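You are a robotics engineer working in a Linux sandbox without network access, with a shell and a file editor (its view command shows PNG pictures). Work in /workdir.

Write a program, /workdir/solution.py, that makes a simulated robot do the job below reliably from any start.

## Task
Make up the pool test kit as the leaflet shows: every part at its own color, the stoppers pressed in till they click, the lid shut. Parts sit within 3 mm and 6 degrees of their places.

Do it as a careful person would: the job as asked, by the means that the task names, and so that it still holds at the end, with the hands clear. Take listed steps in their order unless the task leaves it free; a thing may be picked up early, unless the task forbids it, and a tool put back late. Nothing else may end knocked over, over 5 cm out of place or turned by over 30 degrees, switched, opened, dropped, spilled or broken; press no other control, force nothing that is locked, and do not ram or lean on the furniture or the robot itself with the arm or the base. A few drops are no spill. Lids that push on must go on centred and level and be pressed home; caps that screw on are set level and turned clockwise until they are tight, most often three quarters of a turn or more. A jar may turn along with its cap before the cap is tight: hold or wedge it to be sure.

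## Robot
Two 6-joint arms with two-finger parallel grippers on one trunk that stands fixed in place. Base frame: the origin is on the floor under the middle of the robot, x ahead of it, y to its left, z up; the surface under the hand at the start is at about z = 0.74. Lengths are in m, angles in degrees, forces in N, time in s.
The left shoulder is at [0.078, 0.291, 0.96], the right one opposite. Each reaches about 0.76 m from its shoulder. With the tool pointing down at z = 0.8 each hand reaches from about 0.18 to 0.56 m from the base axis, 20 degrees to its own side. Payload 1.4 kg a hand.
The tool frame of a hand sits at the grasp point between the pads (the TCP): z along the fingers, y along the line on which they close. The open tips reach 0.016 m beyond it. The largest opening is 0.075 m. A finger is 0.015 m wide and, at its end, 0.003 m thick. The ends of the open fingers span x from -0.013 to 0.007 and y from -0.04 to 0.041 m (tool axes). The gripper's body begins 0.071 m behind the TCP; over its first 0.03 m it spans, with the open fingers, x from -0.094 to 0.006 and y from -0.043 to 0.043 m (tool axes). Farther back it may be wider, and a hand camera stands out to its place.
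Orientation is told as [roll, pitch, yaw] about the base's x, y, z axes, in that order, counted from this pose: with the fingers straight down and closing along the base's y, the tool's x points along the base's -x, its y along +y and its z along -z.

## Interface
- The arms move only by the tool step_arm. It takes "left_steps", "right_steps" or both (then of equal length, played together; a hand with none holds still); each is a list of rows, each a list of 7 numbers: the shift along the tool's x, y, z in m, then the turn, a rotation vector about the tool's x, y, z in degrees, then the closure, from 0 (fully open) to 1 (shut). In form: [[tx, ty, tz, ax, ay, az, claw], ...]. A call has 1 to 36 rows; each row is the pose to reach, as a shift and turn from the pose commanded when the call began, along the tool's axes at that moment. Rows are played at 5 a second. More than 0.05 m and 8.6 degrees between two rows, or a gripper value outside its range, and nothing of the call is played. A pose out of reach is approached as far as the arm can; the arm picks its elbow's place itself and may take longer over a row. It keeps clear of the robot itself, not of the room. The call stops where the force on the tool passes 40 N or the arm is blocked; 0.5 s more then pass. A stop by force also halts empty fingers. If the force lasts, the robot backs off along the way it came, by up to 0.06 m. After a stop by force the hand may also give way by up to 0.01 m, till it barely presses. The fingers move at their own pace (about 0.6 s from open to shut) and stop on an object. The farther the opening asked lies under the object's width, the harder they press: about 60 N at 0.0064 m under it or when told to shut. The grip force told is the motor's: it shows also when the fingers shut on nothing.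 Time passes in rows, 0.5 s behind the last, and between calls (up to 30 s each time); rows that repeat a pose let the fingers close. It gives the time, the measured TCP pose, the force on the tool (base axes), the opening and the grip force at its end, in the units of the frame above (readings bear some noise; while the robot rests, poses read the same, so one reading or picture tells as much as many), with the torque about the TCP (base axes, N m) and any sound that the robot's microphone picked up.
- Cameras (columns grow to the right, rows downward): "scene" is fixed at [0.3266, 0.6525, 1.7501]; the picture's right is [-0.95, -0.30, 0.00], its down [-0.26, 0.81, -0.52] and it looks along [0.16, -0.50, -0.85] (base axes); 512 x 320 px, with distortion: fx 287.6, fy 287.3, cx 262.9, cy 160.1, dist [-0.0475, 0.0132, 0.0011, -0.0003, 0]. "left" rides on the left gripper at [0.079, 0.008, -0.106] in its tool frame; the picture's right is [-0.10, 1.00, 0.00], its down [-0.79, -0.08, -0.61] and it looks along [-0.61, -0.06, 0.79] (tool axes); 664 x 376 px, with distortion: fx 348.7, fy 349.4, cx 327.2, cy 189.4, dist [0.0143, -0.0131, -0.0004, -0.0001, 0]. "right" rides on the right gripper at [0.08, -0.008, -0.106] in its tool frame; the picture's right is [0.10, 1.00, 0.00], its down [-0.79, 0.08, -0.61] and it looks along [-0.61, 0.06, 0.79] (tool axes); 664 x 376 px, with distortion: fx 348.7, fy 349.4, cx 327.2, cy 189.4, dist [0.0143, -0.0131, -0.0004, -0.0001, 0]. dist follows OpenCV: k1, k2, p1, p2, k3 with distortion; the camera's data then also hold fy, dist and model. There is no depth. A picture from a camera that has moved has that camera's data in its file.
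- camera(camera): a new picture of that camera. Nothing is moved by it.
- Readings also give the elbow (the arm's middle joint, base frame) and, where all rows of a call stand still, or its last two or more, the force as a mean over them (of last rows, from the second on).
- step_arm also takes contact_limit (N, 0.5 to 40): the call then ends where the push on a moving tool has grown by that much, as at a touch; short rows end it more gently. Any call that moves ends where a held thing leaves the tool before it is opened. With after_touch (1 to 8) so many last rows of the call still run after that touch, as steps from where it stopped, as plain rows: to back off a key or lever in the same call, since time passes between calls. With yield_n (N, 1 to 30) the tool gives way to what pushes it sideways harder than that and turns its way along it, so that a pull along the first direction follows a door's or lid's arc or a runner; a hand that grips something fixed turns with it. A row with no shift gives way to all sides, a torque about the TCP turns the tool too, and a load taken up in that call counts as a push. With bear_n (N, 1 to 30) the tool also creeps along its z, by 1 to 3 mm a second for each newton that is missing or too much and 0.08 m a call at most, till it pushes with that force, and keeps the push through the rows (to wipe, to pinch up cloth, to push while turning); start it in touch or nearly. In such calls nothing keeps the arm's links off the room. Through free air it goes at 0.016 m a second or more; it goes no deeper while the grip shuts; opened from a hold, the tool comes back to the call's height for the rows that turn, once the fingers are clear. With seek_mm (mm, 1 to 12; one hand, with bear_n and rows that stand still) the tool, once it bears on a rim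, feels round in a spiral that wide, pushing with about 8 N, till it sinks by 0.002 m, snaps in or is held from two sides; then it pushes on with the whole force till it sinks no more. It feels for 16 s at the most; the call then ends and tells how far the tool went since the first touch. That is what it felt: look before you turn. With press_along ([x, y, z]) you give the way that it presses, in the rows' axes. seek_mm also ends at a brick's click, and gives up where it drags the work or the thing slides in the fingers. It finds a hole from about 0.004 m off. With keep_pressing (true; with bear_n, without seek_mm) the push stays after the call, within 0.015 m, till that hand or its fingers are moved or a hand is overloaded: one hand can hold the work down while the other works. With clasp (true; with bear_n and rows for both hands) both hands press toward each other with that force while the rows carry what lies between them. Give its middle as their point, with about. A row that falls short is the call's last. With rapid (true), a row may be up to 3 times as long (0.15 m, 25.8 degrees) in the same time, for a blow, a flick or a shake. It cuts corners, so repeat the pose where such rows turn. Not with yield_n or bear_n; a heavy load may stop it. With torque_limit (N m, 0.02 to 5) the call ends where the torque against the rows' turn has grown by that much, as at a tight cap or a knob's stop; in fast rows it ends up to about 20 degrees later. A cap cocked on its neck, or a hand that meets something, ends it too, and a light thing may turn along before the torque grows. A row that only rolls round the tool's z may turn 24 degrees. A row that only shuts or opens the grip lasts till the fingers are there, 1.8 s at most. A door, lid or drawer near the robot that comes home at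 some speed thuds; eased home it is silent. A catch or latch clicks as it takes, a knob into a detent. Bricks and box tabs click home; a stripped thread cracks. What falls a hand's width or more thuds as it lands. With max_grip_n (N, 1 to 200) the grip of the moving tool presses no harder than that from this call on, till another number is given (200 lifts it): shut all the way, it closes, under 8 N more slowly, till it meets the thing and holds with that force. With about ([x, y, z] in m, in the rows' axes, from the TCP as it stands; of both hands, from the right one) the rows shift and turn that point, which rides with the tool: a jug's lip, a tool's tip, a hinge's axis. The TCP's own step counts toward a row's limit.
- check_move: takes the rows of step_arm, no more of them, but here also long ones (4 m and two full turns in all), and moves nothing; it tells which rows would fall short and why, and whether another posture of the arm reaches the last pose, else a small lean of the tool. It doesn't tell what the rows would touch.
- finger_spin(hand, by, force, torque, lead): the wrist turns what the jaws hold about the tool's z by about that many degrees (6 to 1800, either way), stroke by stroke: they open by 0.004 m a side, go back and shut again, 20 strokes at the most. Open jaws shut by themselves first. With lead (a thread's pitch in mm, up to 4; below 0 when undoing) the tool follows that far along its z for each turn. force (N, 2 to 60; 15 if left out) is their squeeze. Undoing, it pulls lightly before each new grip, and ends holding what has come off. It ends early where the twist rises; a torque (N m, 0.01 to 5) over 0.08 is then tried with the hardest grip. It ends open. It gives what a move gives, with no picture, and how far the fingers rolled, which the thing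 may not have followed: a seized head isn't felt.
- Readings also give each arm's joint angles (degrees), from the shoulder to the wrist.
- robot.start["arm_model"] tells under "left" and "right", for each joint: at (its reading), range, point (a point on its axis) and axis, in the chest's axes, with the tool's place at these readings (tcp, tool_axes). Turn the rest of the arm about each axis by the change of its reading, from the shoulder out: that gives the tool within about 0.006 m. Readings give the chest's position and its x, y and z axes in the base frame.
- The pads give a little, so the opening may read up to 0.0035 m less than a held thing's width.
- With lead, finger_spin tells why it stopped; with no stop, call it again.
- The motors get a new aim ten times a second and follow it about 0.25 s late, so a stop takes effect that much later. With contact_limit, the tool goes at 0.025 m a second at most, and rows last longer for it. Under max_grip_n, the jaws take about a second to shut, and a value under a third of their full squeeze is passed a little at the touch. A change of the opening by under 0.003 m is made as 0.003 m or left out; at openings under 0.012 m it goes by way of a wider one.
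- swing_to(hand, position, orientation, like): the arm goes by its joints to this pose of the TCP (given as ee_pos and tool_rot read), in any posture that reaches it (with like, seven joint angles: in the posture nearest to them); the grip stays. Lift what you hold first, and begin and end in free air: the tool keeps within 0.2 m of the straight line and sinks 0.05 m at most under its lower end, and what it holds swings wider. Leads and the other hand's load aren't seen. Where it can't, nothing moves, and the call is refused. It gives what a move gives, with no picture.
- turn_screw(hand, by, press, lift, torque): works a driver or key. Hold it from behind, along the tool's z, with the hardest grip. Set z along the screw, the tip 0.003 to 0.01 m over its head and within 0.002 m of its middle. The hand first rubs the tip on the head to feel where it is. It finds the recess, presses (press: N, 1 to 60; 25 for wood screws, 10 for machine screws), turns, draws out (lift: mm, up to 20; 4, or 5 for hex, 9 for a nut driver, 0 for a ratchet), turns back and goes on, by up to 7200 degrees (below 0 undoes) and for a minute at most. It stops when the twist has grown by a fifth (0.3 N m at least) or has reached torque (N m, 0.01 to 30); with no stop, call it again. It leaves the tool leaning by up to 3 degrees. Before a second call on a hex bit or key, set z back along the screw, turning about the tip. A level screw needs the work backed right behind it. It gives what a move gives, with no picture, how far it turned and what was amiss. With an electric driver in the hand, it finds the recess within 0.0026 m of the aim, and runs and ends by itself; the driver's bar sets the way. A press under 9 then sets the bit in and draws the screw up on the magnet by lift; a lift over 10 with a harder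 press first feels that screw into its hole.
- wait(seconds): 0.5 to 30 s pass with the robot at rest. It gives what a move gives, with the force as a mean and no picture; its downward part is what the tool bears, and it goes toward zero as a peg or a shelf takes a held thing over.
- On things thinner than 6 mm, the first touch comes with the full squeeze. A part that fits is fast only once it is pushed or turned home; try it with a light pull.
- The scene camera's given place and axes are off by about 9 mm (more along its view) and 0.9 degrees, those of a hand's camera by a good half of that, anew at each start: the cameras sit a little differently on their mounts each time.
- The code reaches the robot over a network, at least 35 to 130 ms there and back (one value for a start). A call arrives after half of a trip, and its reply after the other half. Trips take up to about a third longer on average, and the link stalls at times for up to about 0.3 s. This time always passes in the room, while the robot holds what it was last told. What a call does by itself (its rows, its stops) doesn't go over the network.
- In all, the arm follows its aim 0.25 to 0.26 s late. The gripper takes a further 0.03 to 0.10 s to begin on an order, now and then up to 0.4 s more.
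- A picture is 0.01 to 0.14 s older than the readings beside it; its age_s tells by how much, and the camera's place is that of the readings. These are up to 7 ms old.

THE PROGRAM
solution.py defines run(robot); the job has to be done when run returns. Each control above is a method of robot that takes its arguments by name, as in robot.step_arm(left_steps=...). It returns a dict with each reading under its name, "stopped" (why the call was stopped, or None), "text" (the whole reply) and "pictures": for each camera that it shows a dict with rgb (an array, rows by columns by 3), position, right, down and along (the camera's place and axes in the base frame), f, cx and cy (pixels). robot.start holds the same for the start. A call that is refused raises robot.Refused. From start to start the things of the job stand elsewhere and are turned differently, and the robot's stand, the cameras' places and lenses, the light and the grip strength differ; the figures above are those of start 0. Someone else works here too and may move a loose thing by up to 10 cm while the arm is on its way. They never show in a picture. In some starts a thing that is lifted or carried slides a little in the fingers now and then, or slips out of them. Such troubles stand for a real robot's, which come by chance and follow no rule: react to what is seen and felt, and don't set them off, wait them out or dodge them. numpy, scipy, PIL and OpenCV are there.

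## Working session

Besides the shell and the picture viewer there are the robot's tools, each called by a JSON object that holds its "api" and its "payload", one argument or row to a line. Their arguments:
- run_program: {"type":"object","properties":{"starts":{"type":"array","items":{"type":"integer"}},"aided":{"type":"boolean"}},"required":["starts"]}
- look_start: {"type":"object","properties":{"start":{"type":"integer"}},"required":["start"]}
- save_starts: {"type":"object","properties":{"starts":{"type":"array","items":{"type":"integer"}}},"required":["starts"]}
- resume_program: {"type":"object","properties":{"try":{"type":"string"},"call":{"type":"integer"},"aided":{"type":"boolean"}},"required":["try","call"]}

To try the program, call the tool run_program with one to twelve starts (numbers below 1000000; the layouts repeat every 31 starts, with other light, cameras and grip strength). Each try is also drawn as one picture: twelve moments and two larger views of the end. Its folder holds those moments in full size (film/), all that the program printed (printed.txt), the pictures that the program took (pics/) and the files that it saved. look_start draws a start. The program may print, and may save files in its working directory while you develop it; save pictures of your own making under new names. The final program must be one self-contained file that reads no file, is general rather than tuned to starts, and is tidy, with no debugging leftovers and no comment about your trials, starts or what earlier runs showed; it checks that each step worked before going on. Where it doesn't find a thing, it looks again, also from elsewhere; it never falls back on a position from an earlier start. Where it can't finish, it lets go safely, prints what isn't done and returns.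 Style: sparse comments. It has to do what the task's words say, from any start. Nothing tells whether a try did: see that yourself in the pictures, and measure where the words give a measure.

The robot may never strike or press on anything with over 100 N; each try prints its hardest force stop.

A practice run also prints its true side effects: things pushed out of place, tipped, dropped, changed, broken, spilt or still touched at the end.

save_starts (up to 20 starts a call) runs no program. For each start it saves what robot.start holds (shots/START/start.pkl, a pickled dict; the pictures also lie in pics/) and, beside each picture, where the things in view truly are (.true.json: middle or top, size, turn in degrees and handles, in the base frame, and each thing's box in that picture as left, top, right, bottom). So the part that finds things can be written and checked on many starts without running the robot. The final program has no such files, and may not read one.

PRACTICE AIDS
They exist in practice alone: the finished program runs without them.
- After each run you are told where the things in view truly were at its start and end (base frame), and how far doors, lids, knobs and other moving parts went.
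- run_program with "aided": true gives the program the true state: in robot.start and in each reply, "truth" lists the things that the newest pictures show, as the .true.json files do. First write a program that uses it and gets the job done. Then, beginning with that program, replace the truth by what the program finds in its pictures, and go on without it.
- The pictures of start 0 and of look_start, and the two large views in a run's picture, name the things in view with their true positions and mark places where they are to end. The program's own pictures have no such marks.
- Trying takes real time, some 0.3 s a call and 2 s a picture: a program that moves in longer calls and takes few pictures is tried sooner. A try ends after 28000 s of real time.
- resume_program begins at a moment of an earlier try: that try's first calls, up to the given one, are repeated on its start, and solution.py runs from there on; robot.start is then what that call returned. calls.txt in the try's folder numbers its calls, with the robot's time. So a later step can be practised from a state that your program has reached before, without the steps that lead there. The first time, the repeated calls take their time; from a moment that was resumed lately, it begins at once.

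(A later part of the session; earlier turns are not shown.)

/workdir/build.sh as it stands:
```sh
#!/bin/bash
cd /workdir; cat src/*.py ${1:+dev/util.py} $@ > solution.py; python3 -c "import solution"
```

```bash
cd /workdir && cat src/k_job.py src/l_run.py
```

```text
# ---------------------------------------------------------------- the job

# Where to dab a part down, in mm along and across the fingers' plane, until it finds its way in.
DABS = [(0, 0), (0, 0), (-1.7, 0), (1.7, 0), (0, 1.5), (0, -1.5), (-2.5, 1.7), (2.5, -1.7), (2.5, 1.7), (-2.5, -1.7), (-4, 0), (4, 0)]
MOST_FAILURES = 5


def centred(part, grip, held):
    """The part's pose in the tool once the fingers have shut on it."""
    return step(six_of(unspun(part, held, inv(grip.tool)) @ grip.tool) * [1, 0, 1, 0, 1, 0]) @ inv(grip.tool)


def shifted(tool, shifts):
    return [shift(*offset) @ tool for offset in shifts]


def clicked(arm):
    return 'snap' in arm.sounds or 'click' in arm.sounds


class Job(Gauge):
    def __init__(self, robot):
        super().__init__(robot)
        self.grips = {part: grips_for(part, part.holds) for part in self.parts.values()}
        self.part, self.width, self.lid_holder, self.lid_way = None, None, None, []

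    def find_case_again(self):
        arm = self.carrier or self.arms[0]
        self.back_off(arm)
        self.park(self.other(arm))
        joints, _ = self.views(arm, apply(self.case, PLATE * UP), 0.3, 0.45)
        for goal in [arm.joints, *joints[:6]]:
            self.move(arm, goal)
            fit = find_case(self.look(arm))
            if fit:
                self.set_case(fit.pose)
                return
        raise Stuck('the case was not found again')

    def back_off(self, arm):
        """Leaves by the way that the hand came."""
        way, arm.way_out = [tool for tool in arm.way_out if tool[2, 3] > arm.tool()[2, 3] + 0.004], []
        if way:
            arm.glide(way)

    def still_held(self):
        return self.carrier.gap > 0.0015 and -0.0055 < self.carrier.gap - self.width < 0.004

    def check_held(self):
        if not self.still_held():
            raise Trouble('the part is not in the fingers')

    # ---- taking

    def fetch(self, part):
        grips = self.grips[part]
        options = self.pick_reaches(part, grips)
        choice, _, _ = self.first_hop(part, grips, costs_of(options))
        arm, grip, reach = self.arms[choice // len(grips)], grips[choice % len(grips)], options[choice]
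        debug(part.name, arm.name, 'tilt', np.degrees(np.arccos(-grip.tool[2, 2])), grip.width, 'lid', reach.lid_lowered, 'open', reach.opening)
        if reach.lid_lowered:
            self.park(arm)
            self.lower_lid(self.other(arm), LID_ANGLES[:LOWERED_STEPS])
        else:
            self.park(self.other(arm))
        arm.claw = 1 - reach.opening / WIDEST
        self.move(arm, arm.joints_for(shift(*reach.empty[-1]) @ reach.tool))
        tool = self.reach_for(arm, part, reach)
        self.held = centred(part, grip, inv(arm.tool()) @ tool @ inv(grip.tool))
        self.gripped = self.held, spread_at(FRESH, self.held)
        arm.set_gap(0, max_grip_n=part.squeeze)
        debug(' gap', arm.gap * 1e3, arm.grip, arm.force)
        self.carrier, self.width = arm, grip.width
        if not self.still_held():
            self.carrier = None
            arm.shunned.append(tool)
            arm.set_gap(reach.opening)
            raise Trouble('the fingers missed it')
        self.rack.members.pop(part, None)
        body, part.sunk = part.spheres(), False
        arm.load, arm.weight = np.c_[apply(self.held, body[:, :3]), body[:, 3]], part.weight
        arm.way_out = shifted(tool, reach.laden)
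        self.back_off(arm)

    def reach_for(self, arm, part, reach):
        """Brings the open fingers round the part by sight; gives the tool's pose for the grip."""
        screens = self.things(part, part.host) + wall_solids(self.case) + self.screens() + self.socket(part) * part.sunk
        sure, part.sought = part.sought or part.sunk, False
        seen, fit = self.sight(arm.look(), part, part.pose, screens)
        if fit.share + part.faint < 0.45 or fit.hits < 10:
            if not sure:
                part.lost = True
                raise Trouble('it was not where it had been')
            seen = part.pose
        change = six_of(inv(part.pose) @ seen)
        if np.linalg.norm(change[:3]) > 0.012 or np.linalg.norm(change[3:]) > rad(12):
            self.note(part, seen)
            raise Trouble('it had moved')
        tool = seen @ inv(part.pose) @ reach.tool
        part.lost, arm.way_out = True, shifted(tool, reach.empty)
        arm.glide(arm.way_out[-2::-1])
        arm.settle(tool, 0.002)
        seen, fit = self.sight(arm.look(), part, seen, screens)
        if fit.share < 0.15 and fit.tried > 12 and not sure:
            raise Trouble('it was not between the fingers')
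        if fit.share > 0.55 and fit.hits > 12:
            tool = seen @ inv(part.pose) @ reach.tool
            arm.settle(tool, 0.0025)
        return tool

    # ---- placing

    def let_go(self, part, reach):
        arm = self.carrier
        arm.ease()
        part.pose, part.lost = arm.tool() @ self.held, False
        self.carrier, arm.load, arm.weight = None, np.zeros((0, 4)), 0.0
        arm.way_out = shifted(arm.tool(), reach.empty)
        arm.set_gap(reach.opening)
        self.back_off(arm)

    def approach(self, arm, reach):
        self.park(self.other(arm))
        way = shifted(reach.tool, reach.laden)
        self.move(arm, arm.joints_for(way[-1]))
        arm.way_out = way

    def deliver(self, part, watched):
        arm = self.carrier
        picture = arm.look()
        self.check_held()
        watched |= self.measure_held(picture, part)
        if self.lid_holder:
            tool = arm.tool()
            self.move(arm, tucked(arm, rad(25) * arm.side, 0.34, max(tool[2, 3], 0.92), lean_of(tool * -1)))
            self.raise_lid()
        grips = [Grip(inv(self.held), self.width), *self.grips[part]]
        entry = np.full(len(self.arms) * len(grips), np.inf)
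        entry[self.arms.index(arm) * len(grips)] = 0
        _, reach, at_seat = self.first_hop(part, grips, entry)
        self.approach(arm, reach)
        if at_seat:
            self.insert(arm, part, reach, watched)
        else:
            self.set_down(arm, part, reach)

    def set_down(self, arm, part, reach):
        goal = reach.tool @ self.held
        arm.glide(arm.way_out[-2:0:-1] + [shift(z=0.012) @ reach.tool])
        self.measure_held(arm.look(), part)
        self.check_held()
        arm.glide([shift(z=z) @ goal @ inv(self.held) for z in (0.004, -0.007)], 0.005, touching=True)
        debug(' set', arm.miss(goal @ inv(self.held)) * 1e3)
        self.let_go(part, reach)
        part.pose = shift(*(part.pose - goal)[:2, 3]) @ goal

    def aim_at(self, arm, part, goal):
        """The tool's pose, by sight, that brings the held part to `goal`, a pose in its seat."""
        picture = arm.look()
        self.check_held()
        self.measure_held(picture, part)
        if not self.sight_case(picture, part.solids(picture.tool @ self.held) + self.things(part)):
            self.find_case_again()
            raise Trouble('the case was not where it had been')
        if self.watcher:
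            self.measure_from_side(part)
            self.measure_held(picture, part)
        tool = self.sight_seat(picture, part, picture.tool @ self.held) @ goal @ inv(self.held)
        debug(' rel', six_of(inv(tool @ self.held) @ picture.tool @ self.held) * 1e3)
        return tool

    def dab(self, arm, tool, rim):
        """Sets the part down lightly at and round its mouth; gives the tool's pose with which it went in, or None."""
        across = unit(tool[:3, 1] * [1, 1, 0])
        lag = np.zeros(3)
        for a, b in DABS:
            offset = (a * np.cross(UP, across) + b * across) * MM
            aim = shift(*offset + lag) @ tool
            arm.play(arm.joints_for(np.array([shift(z=rim + z * MM) @ aim for z in (5, 5, 2, -2, -6, -10, -10)])), True)
            landed = -arm.miss(tool, self.held[:3, 3])
            debug(' dab', (a, b), (landed - rim * UP) * 1e3, arm.force)
            self.check_held()
            if landed[2] < rim - min(0.005, 0.55 * rim):
                return aim
            lag += 0.25 * (offset - landed) * [1, 1, 0]
        return None

    def press_till_click(self, arm, tool):
        """Pushes ever harder, but not on a stopper that rides on its rim."""
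        for depth in np.arange(0.02, 0.12, 0.008):
            if clicked(arm) or arm.force[2] > 28 or arm.force[2] > 11 and arm.miss(tool)[2] < -0.003:
                break
            arm.send(in_steps([arm.aim, forward(arm.side, arm.joints_for(shift(z=-depth) @ tool))[0]], 0.008))
            debug(' press', depth, arm.miss(tool) * 1e3, arm.force, arm.sounds)

    def insert(self, arm, part, reach, watched):
        goal, rim = inv(self.seat_of(part)) @ reach.tool @ self.held, part.depth - reach.drop
        arm.glide([tool for tool in arm.way_out[-2::-1] if tool[2, 3] > reach.tool[2, 3] + rim + 0.02]
                  + [shift(z=rim + 0.02) @ reach.tool])
        arm.sounds = ''
        for attempt in range(2):
            if (watched or attempt) and not self.watcher:
                self.post_watcher(arm, part, shifted(reach.tool, [(0, 0, 0), reach.laden[-1], reach.empty[-1]]))
            arm.glide([shift(z=rim + 0.006) @ self.aim_at(arm, part, goal)], 0.007)
            tool = self.dab(arm, self.aim_at(arm, part, goal), rim)
            if tool is not None:
                arm.glide([shift(z=-0.007 * (not reach.drop)) @ tool], 0.006, touching=True)
                debug(' down', arm.miss(tool) * 1e3, arm.force)
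                if part.clicks:
                    self.watcher = None
                    self.park(self.other(arm))
                    self.press_till_click(arm, tool)
                if clicked(arm) or arm.miss(tool)[2] > (-0.002 if part.clicks else -0.007):
                    break
            arm.ease()
            arm.glide([shift(z=reach.tool[2, 3] + rim + 0.02 - arm.tool()[2, 3]) @ arm.tool()])
        else:
            arm.shunned.append(reach.tool)
            raise Trouble('it did not go in')
        self.check_held()
        self.let_go(part, reach)
        part.pose, part.sunk = self.seat_of(part), True
        self.check_seated(arm, part)

    def check_seated(self, arm, part):
        for pressed in (False, True):
            offset = np.eye(4) if part.clicks and clicked(arm) else self.seating(arm, part)
            if offset is None:
                part.lost = True
                raise Trouble('it is not seen in its place')
            if lean_of(offset) > part.most_lean or offset[2, 3] > 0.8 * part.depth + 0.002:
                part.pose = self.seat_of(part) @ offset
                raise Trouble('it sits askew')
            if pressed or (clicked(arm) if part.clicks else offset[2, 3] < 0.004):
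                break
            arm = self.press_home(part, offset[2, 3])
        if part.clicks and not clicked(arm):
            part.pose = self.seat_of(part) @ offset
            raise Trouble('it did not click')
        part.placed = True

    def press_home(self, part, height):
        """Presses with the shut fingertips on the top of a part that stands this much too high."""
        grips = grips_for(part, [(yaw, (0, 0, part.height + 0.0095), 0.0, 0) for yaw in ((0,) if part.round else (0, 90, 180, 270))])
        options = [(grip.cost + reach.cost, arm, reach) for arm in self.arms for grip, reach in zip(grips, reaches(
            arm, part, part.pose, grips, self.surroundings(arm, part), self.socket(part), part.depth, False))]
        cost, arm, reach = min(options, key=lambda option: option[0])
        if not np.isfinite(cost):
            raise Trouble('it cannot be pressed home')
        self.watcher = None
        self.park(self.other(arm))
        arm.claw = 1.0
        self.move(arm, arm.joints_for(shift(*reach.empty[-1]) @ reach.tool))
        self.sight_case(arm.look(), self.things())
        tool = arm.case_seen[0] @ inv(self.case) @ reach.tool
        over = shift(z=height + 0.008) @ tool
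        arm.way_out, arm.sounds = shifted(over, reach.empty), ''
        arm.glide([arm.way_out[-2], over])
        arm.settle(over, 0.0015)
        arm.glide([shift(z=-0.015) @ tool], 0.006, touching=True)
        if part.clicks:
            self.press_till_click(arm, shift(z=0.002) @ tool)
        arm.ease()
        self.back_off(arm)
        return arm

    def recover(self):
        """Brings the hands clear after a step has failed, and notes what has become of the part."""
        arm, part = self.carrier, self.part
        if arm:
            arm.read(arm.robot.wait(seconds=1))
            if not self.still_held():
                part.pose = standing(*apply(arm.tool() @ self.held, part.height / 2 * UP)[:2])
                self.carrier, arm.load, arm.weight = None, np.zeros((0, 4)), 0.0
        for arm in self.arms:
            self.back_off(arm)
        if self.lid_holder and not self.carrier:
            self.park(self.other(self.lid_holder))
            self.raise_lid()

    def install(self, part):
        for arm in self.arms:
            arm.shunned = []
        self.part, failures = part, 0
        for _ in range(24):
            self.watcher = None
            try:
                if self.carrier:
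                    self.deliver(part, part.snug or failures > 1)
                elif part.lost:
                    self.find_again(part)
                else:
                    self.fetch(part)
            except Trouble as trouble:
                print(f'{part.name}: {trouble}.')
                failures += 1
                with contextlib.suppress(Trouble):
                    self.recover()
            if self.lid == 0:
                raise Stuck('the lid fell shut')
            if part.placed or failures > MOST_FAILURES:
                break
        if not part.placed:
            raise Stuck(f'the {part.name} could not be put in its place')

    def keep_upright(self, part):
        """Sets a part in anew if later work has made it lean."""
        offset = self.inspect(part)
        if offset is not None and lean_of(offset) > part.most_lean:
            print(f'{part.name}: it has come to lean.')
            part.pose, part.placed = self.seat_of(part) @ offset, False
            self.install(part)

    def put_down(self, part):
        arm, grips = self.carrier, [Grip(inv(self.held), self.width)]
        places = [spot @ stance for lying in (False, True) for spot in self.free_spots(part.height / 2 + 0.035, 5)
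                  for stance in part.stances(30)[lying] if lying or part.stands]
        for place in places:
            reach, = self.table_reaches(arm, part, place, grips, self.surroundings(arm, part))
            if np.isfinite(reach.cost):
                self.approach(arm, reach)
                return self.set_down(arm, part, reach)
        for spot in self.free_spots(part.height / 2 + 0.035, 5):
            tool = pose(arm.tool()[:3, :3], spot[:3, 3] + 0.15 * UP)
            body = arm.spheres()
            low = shift(z=TABLE + 0.002 - (apply(tool, body[:, :3])[:, 2] - body[:, 3]).min()) @ tool
            if np.isfinite(strain(arm.joints_for(np.array([tool, low])))).all():
                self.move(arm, arm.joints_for(tool))
                arm.glide([low], 0.01)
                return self.let_go(part, Reach(opening=self.width + 0.02, empty=[0.08 * UP]))

    def withdraw(self):
        """Lets go of whatever the hands still hold and takes them clear."""
        steps = [lambda: self.carrier and self.put_down(self.part), lambda: self.lid_holder and self.raise_lid()]
        for action in steps + [functools.partial(call, arm) for call in (self.back_off, self.park) for arm in self.arms]:
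            with contextlib.suppress(Trouble):
                action()

    # ---- the lid

    def lower_lid(self, arm, angles):
        """Pinches the tab and leads the lid through these angles, as far as the arm can."""
        path, _ = self.way_for_lid(arm, angles)
        arm.claw = 0.0
        way = [path[0] @ shift(z=-back) for back in (0, 0.03, 0.07)]
        self.move(arm, arm.joints_for(way[-1]))
        arm.way_out = way
        arm.glide(way[-2::-1])
        arm.settle(path[0], 0.002)
        arm.set_gap(0, max_grip_n=15)
        debug(' tab', arm.gap, len(path))
        if abs(arm.gap - TAB_WIDTH) > 0.006:
            arm.set_gap(WIDEST)
            self.back_off(arm)
            self.find_case_again()
            raise Trouble('the fingers missed the tab')
        self.lid_holder, self.lid_way, self.lid, arm.way_out = arm, path, angles[len(path) - 1], []
        arm.glide(path[1:-1] + in_steps(path[-2:], 0.003), 0.012, touching=True)
        debug(' led', arm.gap, arm.miss(path[-1]) * 1e3, arm.force, extras(arm.reply))

    def release_lid(self, angle, way_out):
        arm, self.lid_holder, self.lid = self.lid_holder, None, angle
        arm.ease()
        arm.set_gap(0.066)
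        debug(' released', arm.sounds)
        with contextlib.suppress(Trouble):
            arm.glide([shift(*way_out) @ arm.tool()], 0.01)
        self.park(arm)

    def raise_lid(self):
        arm = self.lid_holder
        nearest = np.argmin([np.linalg.norm(arm.miss(tool)) for tool in self.lid_way])
        arm.glide(self.lid_way[nearest::-1], 0.012, touching=True)
        debug(' raised', arm.gap, arm.miss(self.lid_way[0]) * 1e3, arm.force, extras(arm.reply))
        slipped = abs(arm.gap - TAB_WIDTH) > 0.006
        self.release_lid(LID_OPEN, -0.03 * arm.tool()[:3, 2])
        if slipped and not self.tab_shows(LID_OPEN):
            self.lid = 0.0

    def shut_lid(self):
        for _ in range(4):
            ways = [(*self.way_for_lid(arm, LID_ANGLES), arm) for arm in self.arms]
            _, _, arm = min(ways, key=lambda way: way[1] - len(way[0]))
            try:
                self.park(self.other(arm))
                arm.sounds = ''
                self.lower_lid(arm, LID_ANGLES)
                self.release_lid(0.0, 0.06 * UP)
            except Trouble as trouble:
                print(f'lid: {trouble}.')
                self.recover()
            if self.lid == 0 and (self.tab_shows(0.0) or not self.tab_shows(LID_OPEN) and self.tab_shows(0.0)):
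                return
            self.lid = LID_OPEN
        raise Stuck('the lid is not seen shut')


def run(robot):
    robot = Spy(robot)
    job = Job(robot)
    try:
        job.first_look()
        job.calibrate()
        job.find_parts()
        job.mark_work_area()
        for part in job.parts.values():
            SPY.mark(job)
            if part.name not in SKIP:
                job.install(part)
        SPY.mark(job)
        job.keep_upright(job.parts['stirrer'])
        job.shut_lid()
        print('The kit is made up and its lid is shut.')
    except (Stuck, Trouble) as problem:
        left = [part.name for part in job.parts.values() if not part.placed]
        print(f'Stopped: {problem}. Not done: {", ".join(left + ["the lid"])}.')
    finally:
        job.withdraw()
        finish(robot, job)
```

```bash
cd /workdir && cat src/j_sight.py src/g_survey.py
```

```text
# ---------------------------------------------------------------- measuring at close range

# How well a part's pose in the tool is known: across the pads, along them, and along them once it may have slid.
PINNED, FRESH, LOOSE = sigmas((0, 0.7, 0), (0.6, 0, 0.8)), sigmas((1.5, 0, 1.5), (0, 1, 0)), sigmas((3, 0, 3), (0, 5, 0))
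PICTURE_ERROR = covariance(sigmas(0.3, 0.15))


def unspun(part, frame, like):
    """A round part's turn about its axis means nothing, so it is kept as it was."""
    return frame @ standing(0, 0, -yaw_of(inv(like) @ frame) * part.round, 0)


class Gauge(Planner):
    """Measures parts on the table, in the fingers and in their seats.

    A hand's own camera hardly sees how a part swings between its fingers, so the other hand may watch from the side.
    """

    def __init__(self, robot):
        super().__init__(robot)
        self.carrier = self.watcher = self.held = self.gripped = None

    def sight(self, picture, part, prior, solids):
        """Fits a part that rests near `prior`."""
        lean = 2.3 if part in self.rack.members or part.sunk else 0.3
        middle = shift(*apply(prior, part.height / 2 * UP * (lean_of(prior) > 0.5)))
        fit = fit_part(picture, part, prior, spread_at(sigmas((6, 6, 1.5), (lean, lean, 6)), inv(middle) @ prior), solids)
        draw('see', picture, [fit])
        debug(' seen', fit.share, fit.hits, six_of(inv(prior) @ fit.pose) * 1e3)
        return unspun(part, fit.pose, prior), fit

    def fit_slid(self, picture, part, tool, solids, hidden):
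        """The best fit among the ways in which the part may have slid in the fingers of `tool`."""
        starts = [shift(*-slid * tool[2, :3]) @ pose(turn([0, swing, 0])) @ self.held
                  for slid in (0, 0.007, 0.014) for swing in rad([0, 12, -12, 25, -25])]
        fits = [fit_part(picture, part, tool @ held, spread_at(PINNED + LOOSE, held), solids, WIDE_AND_NARROW[:1], hidden)
                for held in starts]
        return max(fits, key=lambda fit: fit.hits * fit.share)

    def measure_held(self, picture, part):
        """Corrects the part's pose in the fingers; tells whether it may have slid."""
        held, doubt = self.gripped
        hidden, solids = np.zeros_like(picture.hand), self.socket(part)
        fit = fit_part(picture, part, picture.tool @ held, doubt + spread_at(PINNED, held) + PICTURE_ERROR, solids, hidden=hidden)
        debug(' held', fit.share, fit.hits, fit.swell, six_of(inv(picture.tool @ held) @ fit.pose) * 1e3, true_of(part))
        self.held = unspun(part, inv(picture.tool) @ fit.pose, held) if fit.share > 0.25 else held
        draw('held', picture, [fit])
        if self.watcher or part.snug or fit.share > 0.55:
            return False
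        other = self.fit_slid(picture, part, picture.tool, solids, hidden)
        return fit.hits < 10 or other.share > 1.3 * fit.share + 0.08

    def sight_case(self, picture, solids):
        """Notes where the rings put the case for this arm as it stands; tells whether they were found."""
        arm = picture.arm
        prior, doubt = arm.case_seen = arm.case_seen or (self.case, covariance(sigmas(4, 0.6)))
        rings = fit_case(picture, prior, doubt + play_covariance(picture, prior), solids, WIDE_AND_NARROW)
        debug(' case', arm.name, rings.share, rings.hits, six_of(inv(self.case) @ rings.pose) * 1e3)
        draw('case', picture, [rings])
        if rings.hits > 15 and rings.share > 0.55:
            arm.case_seen = rings.pose, rings.covariance
            change = six_of(inv(self.case) @ rings.pose)
            if rings.hits > 60 and (np.linalg.norm(change[:2]) > 0.005 or abs(change[5]) > rad(1.2)):
                self.set_case(rings.pose)
        return rings.share > 0.4 or rings.tried < 40

    def sight_seat(self, picture, part, frame):
        """The part's seat as this picture shows it, while the part is at `frame`."""
        base = picture.arm.case_seen[0]
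        if part.host:
            base = base @ part.host.seat
            host = fit_part(picture, part.host, base, sigmas((0.7, 0.7, 0.3), (0.25, 0.25, 0.4)),
                            part.solids(frame) + self.things(part, part.host) + case_solids(self.case))
            debug(' host', host.share, host.hits, six_of(inv(base) @ host.pose) * 1e3)
            draw('host', picture, [host])
            if host.share > 0.4:
                base = unspun(part.host, host.pose, base)
        return base @ part.seat

    def post_watcher(self, arm, part, tools):
        """Brings the other camera to where it sees across the fingers, which will take these poses."""
        other = self.other(arm)
        points = apply(self.seat_of(part), np.outer(part.depth + np.array([0.006, part.height / 2, part.height]), UP))
        swept = [piece for joints in arm.joints_for(np.array(tools)) for piece in arm_solids(arm, joints)]
        joints, cameras = self.views(other, points[1], 0.15, 0.36, 3000, swept)
        rays = cameras[:, :3, 3] - points[1]
        shown = unhidden(cameras[:, None, :3, 3], points, self.opaque(part)).mean(1)
        merit = abs(unit(rays) @ tools[0][:3, 1]) * shown ** 2 * np.minimum(0.22 / np.linalg.norm(rays, axis=1), 1)
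        apart = link_points(other, joints)[:, :, None] - np.array([frame[:3, 3] for frame, _, _ in swept])
        merit *= np.clip(np.linalg.norm(apart, axis=-1).min((1, 2)) / 0.19, 0, 1) ** 2
        for k in np.argsort(0.04 * travel(other.joints, joints) - merit)[:3]:
            try:
                other.claw = 1.0
                self.move(other, joints[k])
            except Trouble:
                continue
            debug(' watcher', merit[k], shown[k], rays[k])
            self.watcher = other
            return

    def watch(self, part, frame):
        """The watcher's picture, without what the other hand hides."""
        picture, arm = self.watcher.look(), self.other(self.watcher)
        picture.paint(picture.hand, hand_pieces(arm.gap), arm.tool(), 4)
        self.sight_case(picture, part.solids(frame) + self.things(part))
        return picture

    def measure_from_side(self, part):
        arm = self.carrier
        picture = self.watch(part, arm.tool() @ self.held)
        (own_case, own_doubt), (case, doubt) = arm.case_seen, self.watcher.case_seen
        tool = case @ inv(own_case) @ arm.tool()
        self.held = self.gripped[0]
        prior, solids = tool @ self.held, self.opaque(part)
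        loose, own_doubt = spread_at(LOOSE, self.held), spread_at(own_doubt, inv(case) @ prior)
        doubt = loose + spread_at(PINNED, self.held) + own_doubt + spread_at(doubt, inv(case) @ prior) + PICTURE_ERROR
        fit = fit_part(picture, part, prior, doubt, solids)
        if fit.share < 0.55:
            fit = max(fit, self.fit_slid(picture, part, tool, solids, None), key=lambda fit: fit.hits * fit.share)
        seen = six_of(inv(prior) @ unspun(part, fit.pose, prior))
        debug(' side', fit.share, fit.hits, fit.swell, seen * 1e3)
        draw('side', picture, [fit])
        if fit.share > 0.45 and fit.hits > 8:
            gain = inv(doubt + inv(fit.information))
            frame = arm.tool() @ self.held
            arm.case_seen = frame @ step(-own_doubt @ gain @ seen) @ inv(frame) @ own_case, arm.case_seen[1]
            self.gripped = self.held @ step(loose @ gain @ seen), loose - loose @ gain @ loose

    def tab_shows(self, angle):
        """Looks from either side whether the lid stands at this angle."""
        place = lid_frame(self.case, angle) @ Tab.place
        for arm in self.arms:
            joints, cameras = self.views(arm, place[:3, 3], 0.2, 0.4, 2000)
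            rays = unit(cameras[:, :3, 3] - place[:3, 3]) @ self.case[:3, :3]
            wanted = unit(np.array([-np.sin(angle), arm.side, 1]))
            for picture in self.tour(arm, list(joints[np.argsort(-rays @ wanted)[:1]])):
                fit = fit_part(picture, Tab('tab'), place, sigmas(4, 1))
                debug(' tab', angle, fit.share, fit.hits, six_of(inv(place) @ fit.pose) * 1e3, true_of(self.parts['stirrer']))
                draw('lid', picture, [fit])
                if fit.share > 0.5 and fit.hits > 15 and np.linalg.norm((fit.pose - place)[:3, 3]) < 0.012:
                    return True
        return False

    def seating(self, arm, part):
        """The part's pose in its seat's frame as the hands see it now, or None if it is not seen there."""
        pictures = [self.watch(part, part.pose)] if self.watcher else []
        pictures.append(arm.look())
        self.sight_case(pictures[-1], self.things())
        return self.fit_in_seat(part, pictures, [self.sight_seat(picture, part, part.pose) for picture in pictures])

    def inspect(self, part):
        """The same, from views chosen for it."""
        points = apply(self.seat_of(part), np.outer(np.linspace(0.55, 1, 4) * part.height, UP))
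        pictures, seats = self.survey(points, sharp=0.19, most=3, screens=self.opaque(part)), []
        for picture in pictures:
            picture.arm.case_seen = None
            self.sight_case(picture, self.things())
            seats.append(self.sight_seat(picture, part, part.pose))
        return self.fit_in_seat(part, pictures, seats)

    def fit_in_seat(self, part, pictures, seats):
        solids = self.opaque(part) + self.socket(part)

        def fit_from(offset):
            doubt, fits = covariance(sigmas((1.2, 1.2, 4), (3, 3, 3) if part.snug else 1)), []
            for picture, seat in zip(pictures, seats):
                fits.append(fit_part(picture, part, seat @ offset, doubt, solids))
                if fits[-1].share > 0.3:
                    offset, doubt = inv(seat) @ fits[-1].pose, fits[-1].covariance + 2 * PICTURE_ERROR
            return (sum(fit.hits for fit in fits) + 3) / (sum(fit.tried for fit in fits) + 5), offset, fits

        share, offset, fits = fit_from(np.eye(4))
        if share < 0.55:
            lean, rise = (0.4, 0.004) if part.clicks else (0.1, 0.0)
            starts = [shift(z=z) for z in (0.007, 0.014, part.depth)] + [
                step([0, 0, rise, lean * np.cos(a), lean * np.sin(a), 0]) for a in rad(np.arange(0, 360, 60)) if part.snug]
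            best = max(map(fit_from, starts), key=lambda result: result[0])
            if best[0] > share + 0.15:
                share, offset, fits = best
        for picture, fit in zip(pictures, fits):
            draw('done' + picture.arm.name, picture, [fit])
        debug(' done', share, [(fit.hits, fit.tried) for fit in fits], six_of(offset) * 1e3, true_of(part))
        return unspun(part, offset, np.eye(4)) if share > 0.3 else None


# ---------------------------------------------------------------- the bench and how to look at it

SURVEYED = np.array([(x, y, TABLE + 0.035) for x in np.arange(0.18, 0.83, 0.04) for y in np.arange(-0.58, 0.61, 0.04)])


class Bench:
    def __init__(self, robot):
        self.arms = [Arm(robot, name) for name in ('left', 'right')]
        self.case, self.lid, self.free_depth = None, LID_OPEN, 0.24
        self.pictures = []
        self.random = np.random.default_rng(1)

    def other(self, arm):
        return self.arms[arm is self.arms[0]]

    def leaflet_space(self):
        """The back of the table, where the leaflet stands."""
        return solid(self.case, (self.free_depth, -0.08, 0), (0.6, 0.7, 0.32))

    def fixed_solids(self, arm, other_parked=False):
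        other = self.other(arm)
        solids = arm_solids(other, home(other) if other_parked else other.joints)
        if self.case is None:
            return solids + [solid(shift(z=TABLE), (0.38, -1, 0), (1, 1, 0.21))]
        return solids + case_solids(self.case) + lid_solids(self.case, self.lid) + [self.leaflet_space()]

    def move(self, arm, goal):
        """Goes to these readings, over the heads of the things on the table."""
        arm.case_seen = None
        arm.follow(route(arm, goal, [ROBOT_SOLIDS, self.fixed_solids(arm), [table_solid(THINGS_TOP - 0.015)]]))
        if np.linalg.norm(arm.miss(arm.tool(goal))) > 0.012:
            debug('missed', arm.miss(arm.tool(goal)) * 1e3, np.degrees(goal), extras(arm.reply))

    def park(self, arm):
        if travel(arm.joints, home(arm)) > 0.1:
            self.move(arm, home(arm))

    def look(self, arm):
        self.pictures.append(arm.look())
        return self.pictures[-1]

    def views(self, arm, target, nearest, farthest, count=700, solids=()):
        """Joint readings and camera poses from which `target` shows in the free part of the picture."""
        def between(low, high):
            return self.random.uniform(low, high, count)
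        offset = target - shoulder(arm.side)
        axes = tool_axes(np.arctan2(offset[1], offset[0]) + between(-1.6, 1.6), between(-0.6, 0.9), between(-0.3, 0.3))
        sight = unit(np.c_[between(-0.25, 0.25), between(-0.3, -0.12), np.ones(count)]) @ arm.lens[:3, :3].T
        local = arm.lens[:3, 3] + between(nearest, farthest)[:, None] * sight
        joints = arm.joints_for(pose(axes, target - np.einsum('nij,nj->ni', axes, local)))
        joints = joints[(strain(joints) < 1) & (joint_margin(joints) > rad(5)) & (abs(arm.tool(joints)[:, 1, 3]) < 0.6)]
        solids = [*solids, *ROBOT_SOLIDS, *self.fixed_solids(arm, not solids), table_solid(THINGS_TOP)]
        joints = joints[room_for(arm, joints, hand_spheres(0.0), solids) > 0.025]
        return joints, arm.tool(joints) @ arm.lens

    def screens(self):
        """The big things that can stand in a camera's way."""
        x, y = CASE_HALF
        return [solid(lid_frame(self.case, self.lid), (-LID_LENGTH, -y, 0), (0, y, LID_DEPTH)), ROBOT_SOLIDS[0]]

    def first_look(self):
        for arm in self.arms:
            arm.set_gap(0)
            self.park(arm)
        for x, y in itertools.product((0.42, 0.3, 0.55), (0.1, -0.1, 0.3, -0.3)):
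            arm, target = self.arms[y < 0], np.array([x, y, TABLE])
            joints, cameras = self.views(arm, target, 0.35, 0.45)
            if len(joints):
                self.park(self.other(arm))
                self.move(arm, joints[np.argmin(travel(arm.joints, joints))])
                fit = find_case(self.look(arm))
                if fit:
                    self.case = standing(*fit.pose[:2, 3], yaw_of(fit.pose))
                    return
        raise Stuck('the case was not found')

    def coverage(self, arm, cameras, points, sharp, screens):
        """How well each point (columns) shows from each camera pose (rows) of this arm, its fingers shut."""
        sample_picture = next(p for p in self.pictures if p.arm is arm)
        local = apply(inv(cameras), points)
        shown = sample_picture.shows(sample_picture.project(local, np.eye(4)))
        shown &= unhidden(cameras[:, None, :3, 3], points, screens or self.screens())
        return shown * np.minimum(sharp / np.linalg.norm(local, axis=-1), 1) ** 2

    def survey(self, points, pictures=(), sharp=0.42, most=12, screens=None):
        """Takes pictures until every point has been seen well from two directions."""
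        def directions(cameras):
            return unit(cameras[:, None, :3, 3] - points).astype(np.float32)

        options = []
        for arm in self.arms:
            targets = points[self.random.permutation(len(points))[:12]]
            found = [self.views(arm, target, 0.6 * sharp, 0.5, 1800 // len(targets)) for target in targets]
            joints, cameras = (np.concatenate(column)[::2] for column in zip(*found))
            if len(joints):
                options.append([arm, joints, self.coverage(arm, cameras, points, sharp, screens), directions(cameras)])
        need, plan = np.full(len(points), 2.0), []

        def note(quality, direction):
            need[:] = np.maximum(need - quality, 0)
            for option in options:
                novelty = np.minimum(np.linalg.norm(option[3] - direction, axis=-1) / 0.4, 1)
                option[2] = option[2] * (1 - quality * (1 - novelty))

        for picture in pictures:
            camera = picture.camera[None]
            note(0.5 * self.coverage(picture.arm, camera, points, sharp, screens)[0], directions(camera)[0])
        while options and len(plan) < most:
            gains = [(np.minimum(option[2], need) * need).sum(1) for option in options]
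            k = np.argmax([gain.max() for gain in gains])
            if gains[k].max() < 0.02 * len(points):
                break
            arm, joints, quality, direction = (options[k][0], *(column[gains[k].argmax()] for column in options[k][1:]))
            plan.append((arm, joints))
            note(quality, direction)
        debug('survey', len(plan), (need > 0.5).mean(), (need > 1.2).mean())
        return [picture for arm in self.arms for picture in self.tour(arm, [q for a, q in plan if a is arm])]

    def tour(self, arm, views):
        pictures = []
        if views:
            self.park(self.other(arm))
            arm.claw = 1.0
        while views:
            with contextlib.suppress(Trouble):
                self.move(arm, views.pop(np.argmin(travel(arm.joints, np.array(views)))))
            pictures.append(self.look(arm))
        return pictures

    def calibrate(self):
        sightings, fingers = [], {}
        wells = apply(self.case, np.array([well_centre(name) for name in ('teal', 'red', 'yellow', 'pink')]))
        for arm in self.arms:
            joints, cameras = self.views(arm, wells.mean(0), 0.22, 0.42, 3000)
            offsets = cameras[:, :3, 3] - wells.mean(0)
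            joints = joints[unhidden(cameras[:, None, :3, 3], wells, self.screens()).all(1) & (unit(offsets)[:, 2] > 0.62)]
            chosen = [joints[np.argmin(travel(joints, np.median(joints, 0)))]]
            while len(chosen) < 8:
                chosen.append(joints[np.argmax(np.min([np.linalg.norm(joints - q, axis=1) for q in chosen], 0))])
            for picture in self.tour(arm, chosen):
                fit = find_case(picture)
                if fit:
                    sightings.append((picture, inv(fit.pose) @ picture.camera, fit.information))
            fingers[arm], fit = fit_fingers([p for p in self.pictures if p.arm is arm])
            debug(arm.name, len(joints), len(sightings), fit.hits)
        self.case, result = calibrate(self.arms, sightings, self.case, fingers)
        debug('cost', result.cost, len(result.fun))
        for picture in self.pictures:
            picture.locate()
        self.balance_colours()

    def balance_colours(self):
        plate = apply(self.case, np.array([(0.028, y, PLATE) for y in (-0.091, -0.043, 0.003, 0.049, 0.095)]))
        for arm in self.arms:
            seen = [(p, p.project(plate)) for p in self.pictures if p.arm is arm and unit(p.eye - plate[2])[2] > 0.55]
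            colours = np.concatenate([sample(p.rgb, pixels)[p.shows(pixels)] for p, pixels in seen])
            arm.balance = (200 / np.median(colours, 0)).astype(np.float32)
```

```bash
cd /workdir && cat tools/pr3.py; echo ------; cat tools/p1.py; echo -----; cat dev/x8.py; echo ----; cat dev/util.py dev/none.py dev/short.py; cat tools/ed.py
```

```text
from replay import *
D,free=pickle.load(open('../v/probe.pkl','rb'))
T=np.array([d[0] for d in D+free]);claw=np.array([d[1] for d in D+free]);nb=len(D)
pl=forward(-1,inverse(-1,T))[1];ok=np.isfinite(pl).all((1,2))
sp=hand_spheres(.075);grp=np.where(sp[:,0]>.07,3,np.where(sp[:,2]<-.09,2,np.where(sp[:,2]<-.07,1,0)))
pts=np.concatenate([apply(T,sp[:,:3]),pl[:,2:]],1)
def box(lo,hi):
    d=np.maximum(np.array(lo)-pts,pts-np.array(hi));return np.linalg.norm(np.maximum(d,0),axis=-1)+np.minimum(d.max(-1),0)
def gaps(x):
    r=np.r_[sp[:,3]+x[4:8][grp],x[8:10]]
    return np.minimum(box((-1,-x[2],x[0]),(x[3],x[2],x[1])),box((-1,-x[12],x[1]),(x[10],x[12],x[11])))-r
def res(x):
    g=gaps(x).min(1);g[nb:]=np.minimum(g[nb:],0);return np.r_[g[ok]*1e3,(x-x0)*5]
x0=np.r_[.8,.85,.43,.15,.01,.01,.01,.01,.05,.05,.1,.95,.4]
r=least_squares(res,x0,loss='soft_l1',f_scale=1.5,x_scale=.01)
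e=r.fun[:nb];print(round(r.cost),np.percentile(e,[1,5,25,50,75,95,99]),r.x*1e3,np.percentile(r.fun[nb:-13],[0,2,10]))
G=gaps(r.x)
for k in np.argsort(-abs(e))[:16]:
    i=G[k].argmin();print(round(e[k]),T[k,:3,3]*1e3//1,'z',T[k,:3,2],'el',sp[i]*1e3//1 if i<len(sp) else i-len(sp),pts[k,i]*1e3//1,'wrist',pl[k,3]*1e3//1,'q',np.degrees(inverse(-1,T[k])).round())
------
from replay import *
S.debug=lambda*a:None
LY=pickle.load(open('../v/layouts.pkl','rb'))
st=pickle.load(open('../shots/0/start.pkl','rb'))
def setup(s):
    case,T=LY[s];j=Job(types.SimpleNamespace(start=st));j.case=case
    for a in j.arms: a.joints=home(a)
    j.note(j.rack,T['red slide'])
    for n,p in j.parts.items():
        if n in T and p not in j.rack.members: j.note(p,T[n])
    for p in j.parts.values():
        if p.pose is None: p.pose=case;p.skip=True
    j.mark_work_area();return j
def simulate(j,p):
    o='';tot=0
    for hop in range(5):
        G=j.grips[p];opt=j.pick_reaches(p,G)
        try: k,put,seat=j.first_hop(p,G,costs_of(opt))
        except Stuck: return o+f'NONE({costs_of(opt).min():.1f})',99
        g=G[k%len(G)];c=opt[k].cost+g.cost+put.cost;tot+=c+4*(hop>0)
        o+=f"[{'lr'[k//len(G)]} {opt[k].cost:.1f}+{g.cost:.1f}+{put.cost:.1f} t{np.degrees(np.arctan2(g.tool[2,0]*-1,-g.tool[2,2])):.0f} w{g.width*1e3:.0f}{' LID'*opt[k].lid_lowered}{' SKEW'*bool(opt[k].opening>.07)}{f' drop{put.drop*1e3:.0f}'*(put.drop>.007)}]"
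        j.rack.members.pop(p,None)
        if seat: return o,tot
        p.pose=put.tool@inv(g.tool)
    return o,99
if __name__=='__main__':
  for s in map(int,sys.argv[1:] or LY):
    j=setup(s);t=time.time();o=f'{s}: '
    for n,p in j.parts.items():
        if not hasattr(p,'skip'):
            d,tot=simulate(j,p)
            if tot>5: o+=f'{n} {d}; '
        j.rack.members.pop(p,None);p.placed=True;j.note(p,j.seat_of(p))
    o+='lid '+str([110-5*(len(j.way_for_lid(a,LID_ANGLES)[0])-1) for a in j.arms])
    print(o,round(time.time()-t),'s',flush=True)
-----
def run(robot):
    a=Arm(robot,'right');rng=np.random.default_rng(0);out=[];t=time.time()
    here=a.reading()
    while len(out)<700:
        claw=rng.choice([0,.4,.7,1.]);R=tool_axes(rng.uniform(-2.8,2.8),rng.uniform(-.6,1.1),0.)
        y,z=rng.uniform(-.55,.15),rng.uniform(.75,.9)
        xs=np.arange(.45,.05,-.005);T=pose(R,np.c_[xs,0*xs+y,0*xs+z]);q=inverse(-1,T);ok=joint_margin(q)>rad(1)
        g=room_for(a,np.nan_to_num(q),hand_spheres(round((1-claw)*.075,3)),ROBOT_SOLIDS)
        hit=np.flatnonzero(ok&(g<0))
        if not len(hit) or hit[0]<10 or hit[0]+4>=len(xs) or not ok[hit[0]-10:hit[0]+5].all(): continue
        A,B=T[hit[0]-10],T[hit[0]+4]
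        mid=[forward(-1,k)[0] for k in np.linspace(a.joints,inverse(-1,shift(z=.12)@A),4)[1:]]
        if not np.isfinite(mid).all(): mid=[]
        rows=[six_of(inv(here)@P) for P in (*mid,A,B)]
        rows=[[*map(float,r[:3]),*map(float,np.degrees(r[3:])),float(claw)] for r in rows]
        try: r=robot.check_move(right_steps=rows)
        except robot.Refused as e: r={'text':'REF '+str(e)}
        out.append((A,B,claw,len(rows),{k:v for k,v in r.items() if k!='pictures'}))
        if len(out)<4: print(out[-1][3:])
    pickle.dump(out,open('probe.pkl','wb'));print(time.time()-t)
----
import pickle, time, sys, types, traceback, os
np.set_printoptions(precision=2, suppress=True, linewidth=190)
SPY=None
def debug(*a):
    t=' '.join(str(np.round(x,3) if isinstance(x,(float,np.floating)) else x) for x in a)
    if SPY: open('debug.txt','a').write(f'[{SPY.n} {time.process_time():.0f}s] {t}\n')
    else: sys.stdout.write(t+'\n')
def print(*a,_p=print,**k):
    _p(*a,**k)
    if SPY: debug('!!',*a)
def extras(r): return {k:v for k,v in r.items() if not k.startswith(('left_','right_','chest')) and 'allow' not in k and k not in('text','pictures','truth','time_s') and v is not None}
def draw(tag,p,fits):
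    if SPY is None: return
    im=cv2.resize(np.ascontiguousarray(p.rgb[...,::-1]),None,fx=2,fy=2,interpolation=cv2.INTER_CUBIC)
    for f in fits:
        if f is None: continue
        for u,m in zip(p.project(apply(f.pose,f.edges[:,0])),f.miss): cv2.circle(im,tuple((2*u+.5).round().astype(int)),1,(0,255,0) if abs(m)<.9 else (255,0,255),-1)
    cv2.imwrite(f'd{SPY.n:04d}_{tag}.jpg',im[::-1,::-1],[cv2.IMWRITE_JPEG_QUALITY,80])
class Spy:
    def __init__(s,robot,n=0):
        global SPY; SPY=s
        s.r=robot; s.start=robot.start; s.Refused=robot.Refused; s.log=[]; s.last=robot.start; s.n=n; s.truth={}; s.marks={}; s.moves=[]
    def __getattr__(s,k):
        def call(**kw):
            s.n+=1; r=getattr(s.r,k)(**kw)
            for t in r.get('truth') or []: s.truth[t['name']]=t
            if k=='camera':
                d=dict(r['pictures'][kw['camera']]); d['rgb']=cv2.imencode('.png',np.asarray(d['rgb']))[1]
                s.log.append(dict(h=kw['camera'],n=s.n,r={a:b for a,b in s.last.items() if a not in('pictures','text')},pic=d,truth=r.get('truth')))
            elif 'left_ee_pos' in r: s.last=r; s.moves.append((s.n,k,kw,{a:b for a,b in r.items() if a not in('pictures','text','truth')}))
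            return r
        return call
    def mark(s,j):
        s.marks[s.n]=pickle.dumps(state_of(j))
    def save(s,**kw):
        pickle.dump(dict(log=s.log,start=dict(s.start),truth=s.truth,marks=s.marks,moves=s.moves,**kw),open('log.pkl','wb'))
def plain(o): return {k:v for k,v in vars(o).items() if isinstance(v,(np.ndarray,float,int,bool,type(None)))}
PART_STATE=('pose','placed','lost','sought','sunk')
def state_of(j):
    return dict(job=plain(j),arms=[plain(a) for a in j.arms],parts={p.name:{k:getattr(p,k) for k in PART_STATE} for p in(*j.parts.values(),j.rack)},members=[p.name for p in j.rack.members])
def restore(j,st):
    vars(j).update(st['job'])
    for a,d in zip(j.arms,st['arms']): vars(a).update(d)
    for p in(*j.parts.values(),j.rack): vars(p).update(st['parts'][p.name])
    j.rack.members={p:v for p,v in j.rack.members.items() if p.name in st['members']}
def resumed(robot,run,n):
    L=pickle.load(open(f'/workdir/runs/{run}/log.pkl','rb'))
    spy=Spy(robot,n);j=Job(types.SimpleNamespace(start=L['start']))
    if n in L.get('marks',{}): restore(j,pickle.loads(L['marks'][n]))
    else:
        for a,e in zip(j.arms,L['errors']): a.base,a.sag,a.zeros,a.lens=e[:4];a.claw=1
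        j.case=L['case']
        for e in L['log']:
            a=j.arms[e['h']=='right'];a.read(e['r']);d=dict(e['pic']);d['rgb']=cv2.imdecode(d['rgb'],1);j.pictures.append(Picture(d,a))
        j.balance_colours();j.find_parts()
    for a in j.arms:
        a.robot=spy;a.read(robot.start)
        b=Arm(types.SimpleNamespace(start=L['start']),a.name)
        for m,k,kw,r in L['moves']:
            rows=kw.get(a.name+'_steps')
            if m<=n and rows: b.read(r);b.aim=b.reading() if r['stopped'] else b.aim@step(np.r_[rows[-1][:3],rad(rows[-1][3:6])])
        a.aim=b.aim
    spy.start=L['start'];spy.mark(j)
    return spy,j
def finish(spy,j): spy.mark(j);spy.save(case=j.case,errors=[(a.base,a.sag,a.zeros,a.lens) for a in j.arms])
VERBOSE=False
def true_of(part):
    for t in [t for e in SPY.log[:-3:-1] for t in e['truth'] or []]:
        n=t['name'].replace(' reagent bottle','').replace('large ','').replace(' color slide',' slide').replace('twin comparator ','').replace('sample ','')
        if n==part.name: return f"true {t['centre']} tilt {t.get('tilt')} z {t.get('foot_top_z')}"
    return ''
SKIP=()
SKIP=('yellow','black','orange','red','blue','green','pink')
def edit(path, *pairs):
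    path='/workdir/'+path
    s=open(path).read()
    for a,b in pairs:
        if isinstance(a,tuple):
            i=s.index(a[0]); j=s.index(a[1],i) if a[1] else len(s); s=s[:i]+b+s[j:]
        else:
            assert s.count(a)==1,(path,a,s.count(a)); s=s.replace(a,b)
    open(path,'w').write(s)
```

```bash
cd /workdir && ./build.sh dev/none.py && cd tools && python3 pr3.py | cut -c1-220; cat pr.py | head -40; cat replay.py
```

```text
1233 [-8.23 -4.3  -1.37  0.15  1.66  9.59 19.2 ] [792.89 857.09 437.72 169.62  -2.73  -3.73   8.07  -8.02  50.    39.95 118.25 936.93 394.65] [-19.99 -14.12  -2.33]
30 [ 214. -411.  889.] z [ 0.21 -0.13 -0.97] el [  86.    0. -114.   20.] [ 121. -351.  978.] wrist [ 216. -412. 1061.] q [-36. -19.  50.  44.   1.  -3.]
26 [ 228. -322.  863.] z [ 0.11 -0.06 -0.99] el [  86.    0. -114.   20.] [ 142. -272.  966.] wrist [ 249. -333. 1034.] q [-10. -14.  53.  44.  -2.  20.]
24 [ 231. -392.  866.] z [ 0.2  -0.21 -0.96] el [  86.    0. -114.   20.] [ 151. -309.  950.] wrist [ 227. -387. 1038.] q [-27. -18.  56.  36.  -5.  18.]
21 [ 215. -178.  884.] z [ 0.23  0.17 -0.96] el [  86.    0. -114.   20.] [ 122. -246.  969.] wrist [ 211. -182. 1056.] q [ 38. -19.  52.  41.  -1.   2.]
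19 [ 243. -292.  853.] z [ 0.14 -0.03 -0.99] el [  86.    0. -114.   20.] [ 144. -273.  953.] wrist [ 262. -296. 1023.] q [  1. -11.  53.  39.  -2.  12.]
18 [ 190. -257.  894.] z [-0.01  0.1  -1.  ] el [ -6. -49. -44.  10.] [ 144. -272.  937.] wrist [ 199. -316. 1055.] q [ -6. -28.  56.  63.   6.  76.]
17 [ 202. -411.  891.] z [ 0.22 -0.47 -0.86] el [  86.    0. -114.   20.] [ 146. -291.  944.] wrist [ 182. -367. 1056.] q [-29. -38.  62.  40. -18.  32.]
16 [ 212. -350.  870.] z [ 0.09 -0.09 -0.99] el [  3. -40.   9.   1.] [ 184. -377.  861.] wrist [ 229. -365. 1041.] q [-21. -18.  54.  47.  -3.  22.]
15 [ 250. -229.  874.] z [ 0.3   0.09 -0.95] el [  86.    0. -114.   20.] [ 138. -264.  955.] wrist [ 240. -233. 1045.] q [ 21. -19.  54.  36.  -1.   3.]
12 [ 194. -315.  891.] z [-0.01 -0.04 -1.  ] el [-82. -50. -55.  12.] [ 135. -388.  949.] wrist [ 190. -351. 1059.] q [-21. -29.  56.  62.  -2.  76.]
12 [ 213. -294.  817.] z [-0.1   0.03 -1.  ] el [  86.    0. -114.   20.] [ 142. -275.  939.] wrist [ 272. -309.  978.] q [-2.  3. 53. 39.  1. 12.]
-11 [ 264. -395.  762.] z [ 0.33  0.36 -0.87] el [-64. -51. -73.  13.] [ 166. -428.  795.] wrist [ 184. -483.  885.] q [-56.  27.  56.  15.  28.  75.]
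11 [ 185. -348.  897.] z [ 0.21  0.37 -0.91] el [ -6.  48. -44.  10.] [ 137. -336.  939.] wrist [ 170. -374. 1066.] q [-34. -30.  55.  67.  25. -94.]
-11 [ 159. -417.  879.] z [-0.04 -0.12 -0.99] el [ -7.  49. -55.  12.] [ 116. -390.  933.] wrist [ 179. -356. 1039.] q [-25. -30.  61.  58.  -7. -97.]
11 [ 204. -391.  880.] z [ 0.08 -0.1  -0.99] el [  4. -39.  15.   1.] [ 174. -414.  865.] wrist [ 219. -408. 1051.] q [-34. -16.  50.  48.  -2.  15.]
10 [ 237. -510.  847.] z [ 0.25 -0.74 -0.62] el [  86.    0. -114.   20.] [ 192. -375.  850.] wrist [ 204. -412.  985.] q [-38. -15.  74. -15. -26.  22.]
from replay import *
import re,collections
P=pickle.load(open('../runs/028_start0/probe.pkl','rb'));D=[];free=[]
for A,B,claw,n,r in P:
    t=r['text'];m=re.search(r"short: row (\d+) \(row \d+: the arm would meet the robot's body; short by ([\d.]+) m and ([\d.]+) deg",t)
    if m and int(m[1])==n and float(m[3])<1.1 and float(m[2])<.068: D.append((shift(float(m[2]))@B,claw))
    elif 'every row' in t: free.append((B,claw))
    elif re.search(r"short: row %d, %d \(row \d+: the arm would meet the robot's body"%(n-1,n),t): pass
print(len(D),len(free));pickle.dump((D,free),open('../v/probe.pkl','wb'))
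box=[solid(np.eye(4),(-.3,-.44,.85),(.15,.44,.905))]
S.FAR=.2
rows=[]
for T,claw in D:
    sp=hand_spheres(round((1-claw)*.075,3));pl=forward(-1,inverse(-1,T))[1]
    pts=np.r_[apply(T,sp[:,:3]),pl[2:]];rr=np.r_[sp[:,3],.035,.035]
    g=clearance(pts[:,None],rr[:,None],box);k=g.argmin()
    name='bend' if k==len(sp) else 'wrist' if k>len(sp) else 'cam' if sp[k,0]>.07 else 'stalk' if sp[k,2]==-.113 else 'body' if sp[k,2]<-.09 else 'rail' if sp[k,2]<-.07 else 'finger'
    rows.append((name,g[k]*1e3,*pts[k]*1e3,claw))
for name in set(r[0] for r in rows):
    a=np.array([r[1:] for r in rows if r[0]==name]);print(name,len(a),np.percentile(a[:,0],[0,10,50,90,100]))
im=np.full((700,1300,3),255,np.uint8);col=dict(cam=(0,0,255),stalk=(0,160,255),body=(255,0,0),rail=(0,160,0),finger=(0,0,0),wrist=(255,0,255),bend=(255,200,0))
for n,g,x,y,z,c in rows:
    cv2.circle(im,(int(y*.8+500),int(400-g*6)),2,col[n],-1);cv2.circle(im,(int((z-800)*3+720),int(400-g*6)),2,col[n],-1)
cv2.line(im,(0,400),(1300,400),(0,0,0));cv2.line(im,(0,280),(1300,280),(200,200,200));cv2.line(im,(500,0),(500,700),(200,200,200));cv2.line(im,(1020,0),(1020,700),(200,200,200));cv2.imwrite('../v/m.png',im)
import sys,pickle,types,importlib
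sys.path.insert(0,'/workdir');sys.path.insert(0,'/workdir/tools')
import solution as S
from solution import *
from mont import mont
def load(run):
    L=pickle.load(open(f'/workdir/runs/{run}/log.pkl','rb'))
    robot=types.SimpleNamespace(start=L['start'])
    b=Bench(robot)
    if L.get('errors'):
        for a,e in zip(b.arms,L['errors']): a.base,a.sag,a.zeros,a.lens=e[:4]
    b.case=L.get('case')
    for e in L['log']:
        a=b.arms[e['h']=='right'];a.read(e['r']);d=dict(e['pic']);d['rgb']=cv2.imdecode(d['rgb'],1)
        p=Picture(d,a);p.n=e['n'];b.pictures.append(p)
    if b.case is not None: b.balance_colours()
    return b,L
def bgr(p): return np.ascontiguousarray(np.clip(p.rgb[...,::-1],0,255).astype(np.uint8))
def job(run,n=None):
    """Job as at the last mark <= n, and the run's pictures by call number."""
    L=pickle.load(open(f'/workdir/runs/{run}/log.pkl','rb'))
    j=Job(types.SimpleNamespace(start=L['start']));ms=sorted(L['marks'])
    restore(j,pickle.loads(L['marks'][max([m for m in ms if m<=(n or 0)] or ms[:1])]));pics={}
    for e in L['log']:
        a=j.arms[e['h']=='right'];a.read(e['r']);d=dict(e['pic']);d['rgb']=cv2.imdecode(d['rgb'],1)
        pics[e['n']]=Picture(d,a);pics[e['n']].truth=e.get('truth')
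    return j,pics,L
```

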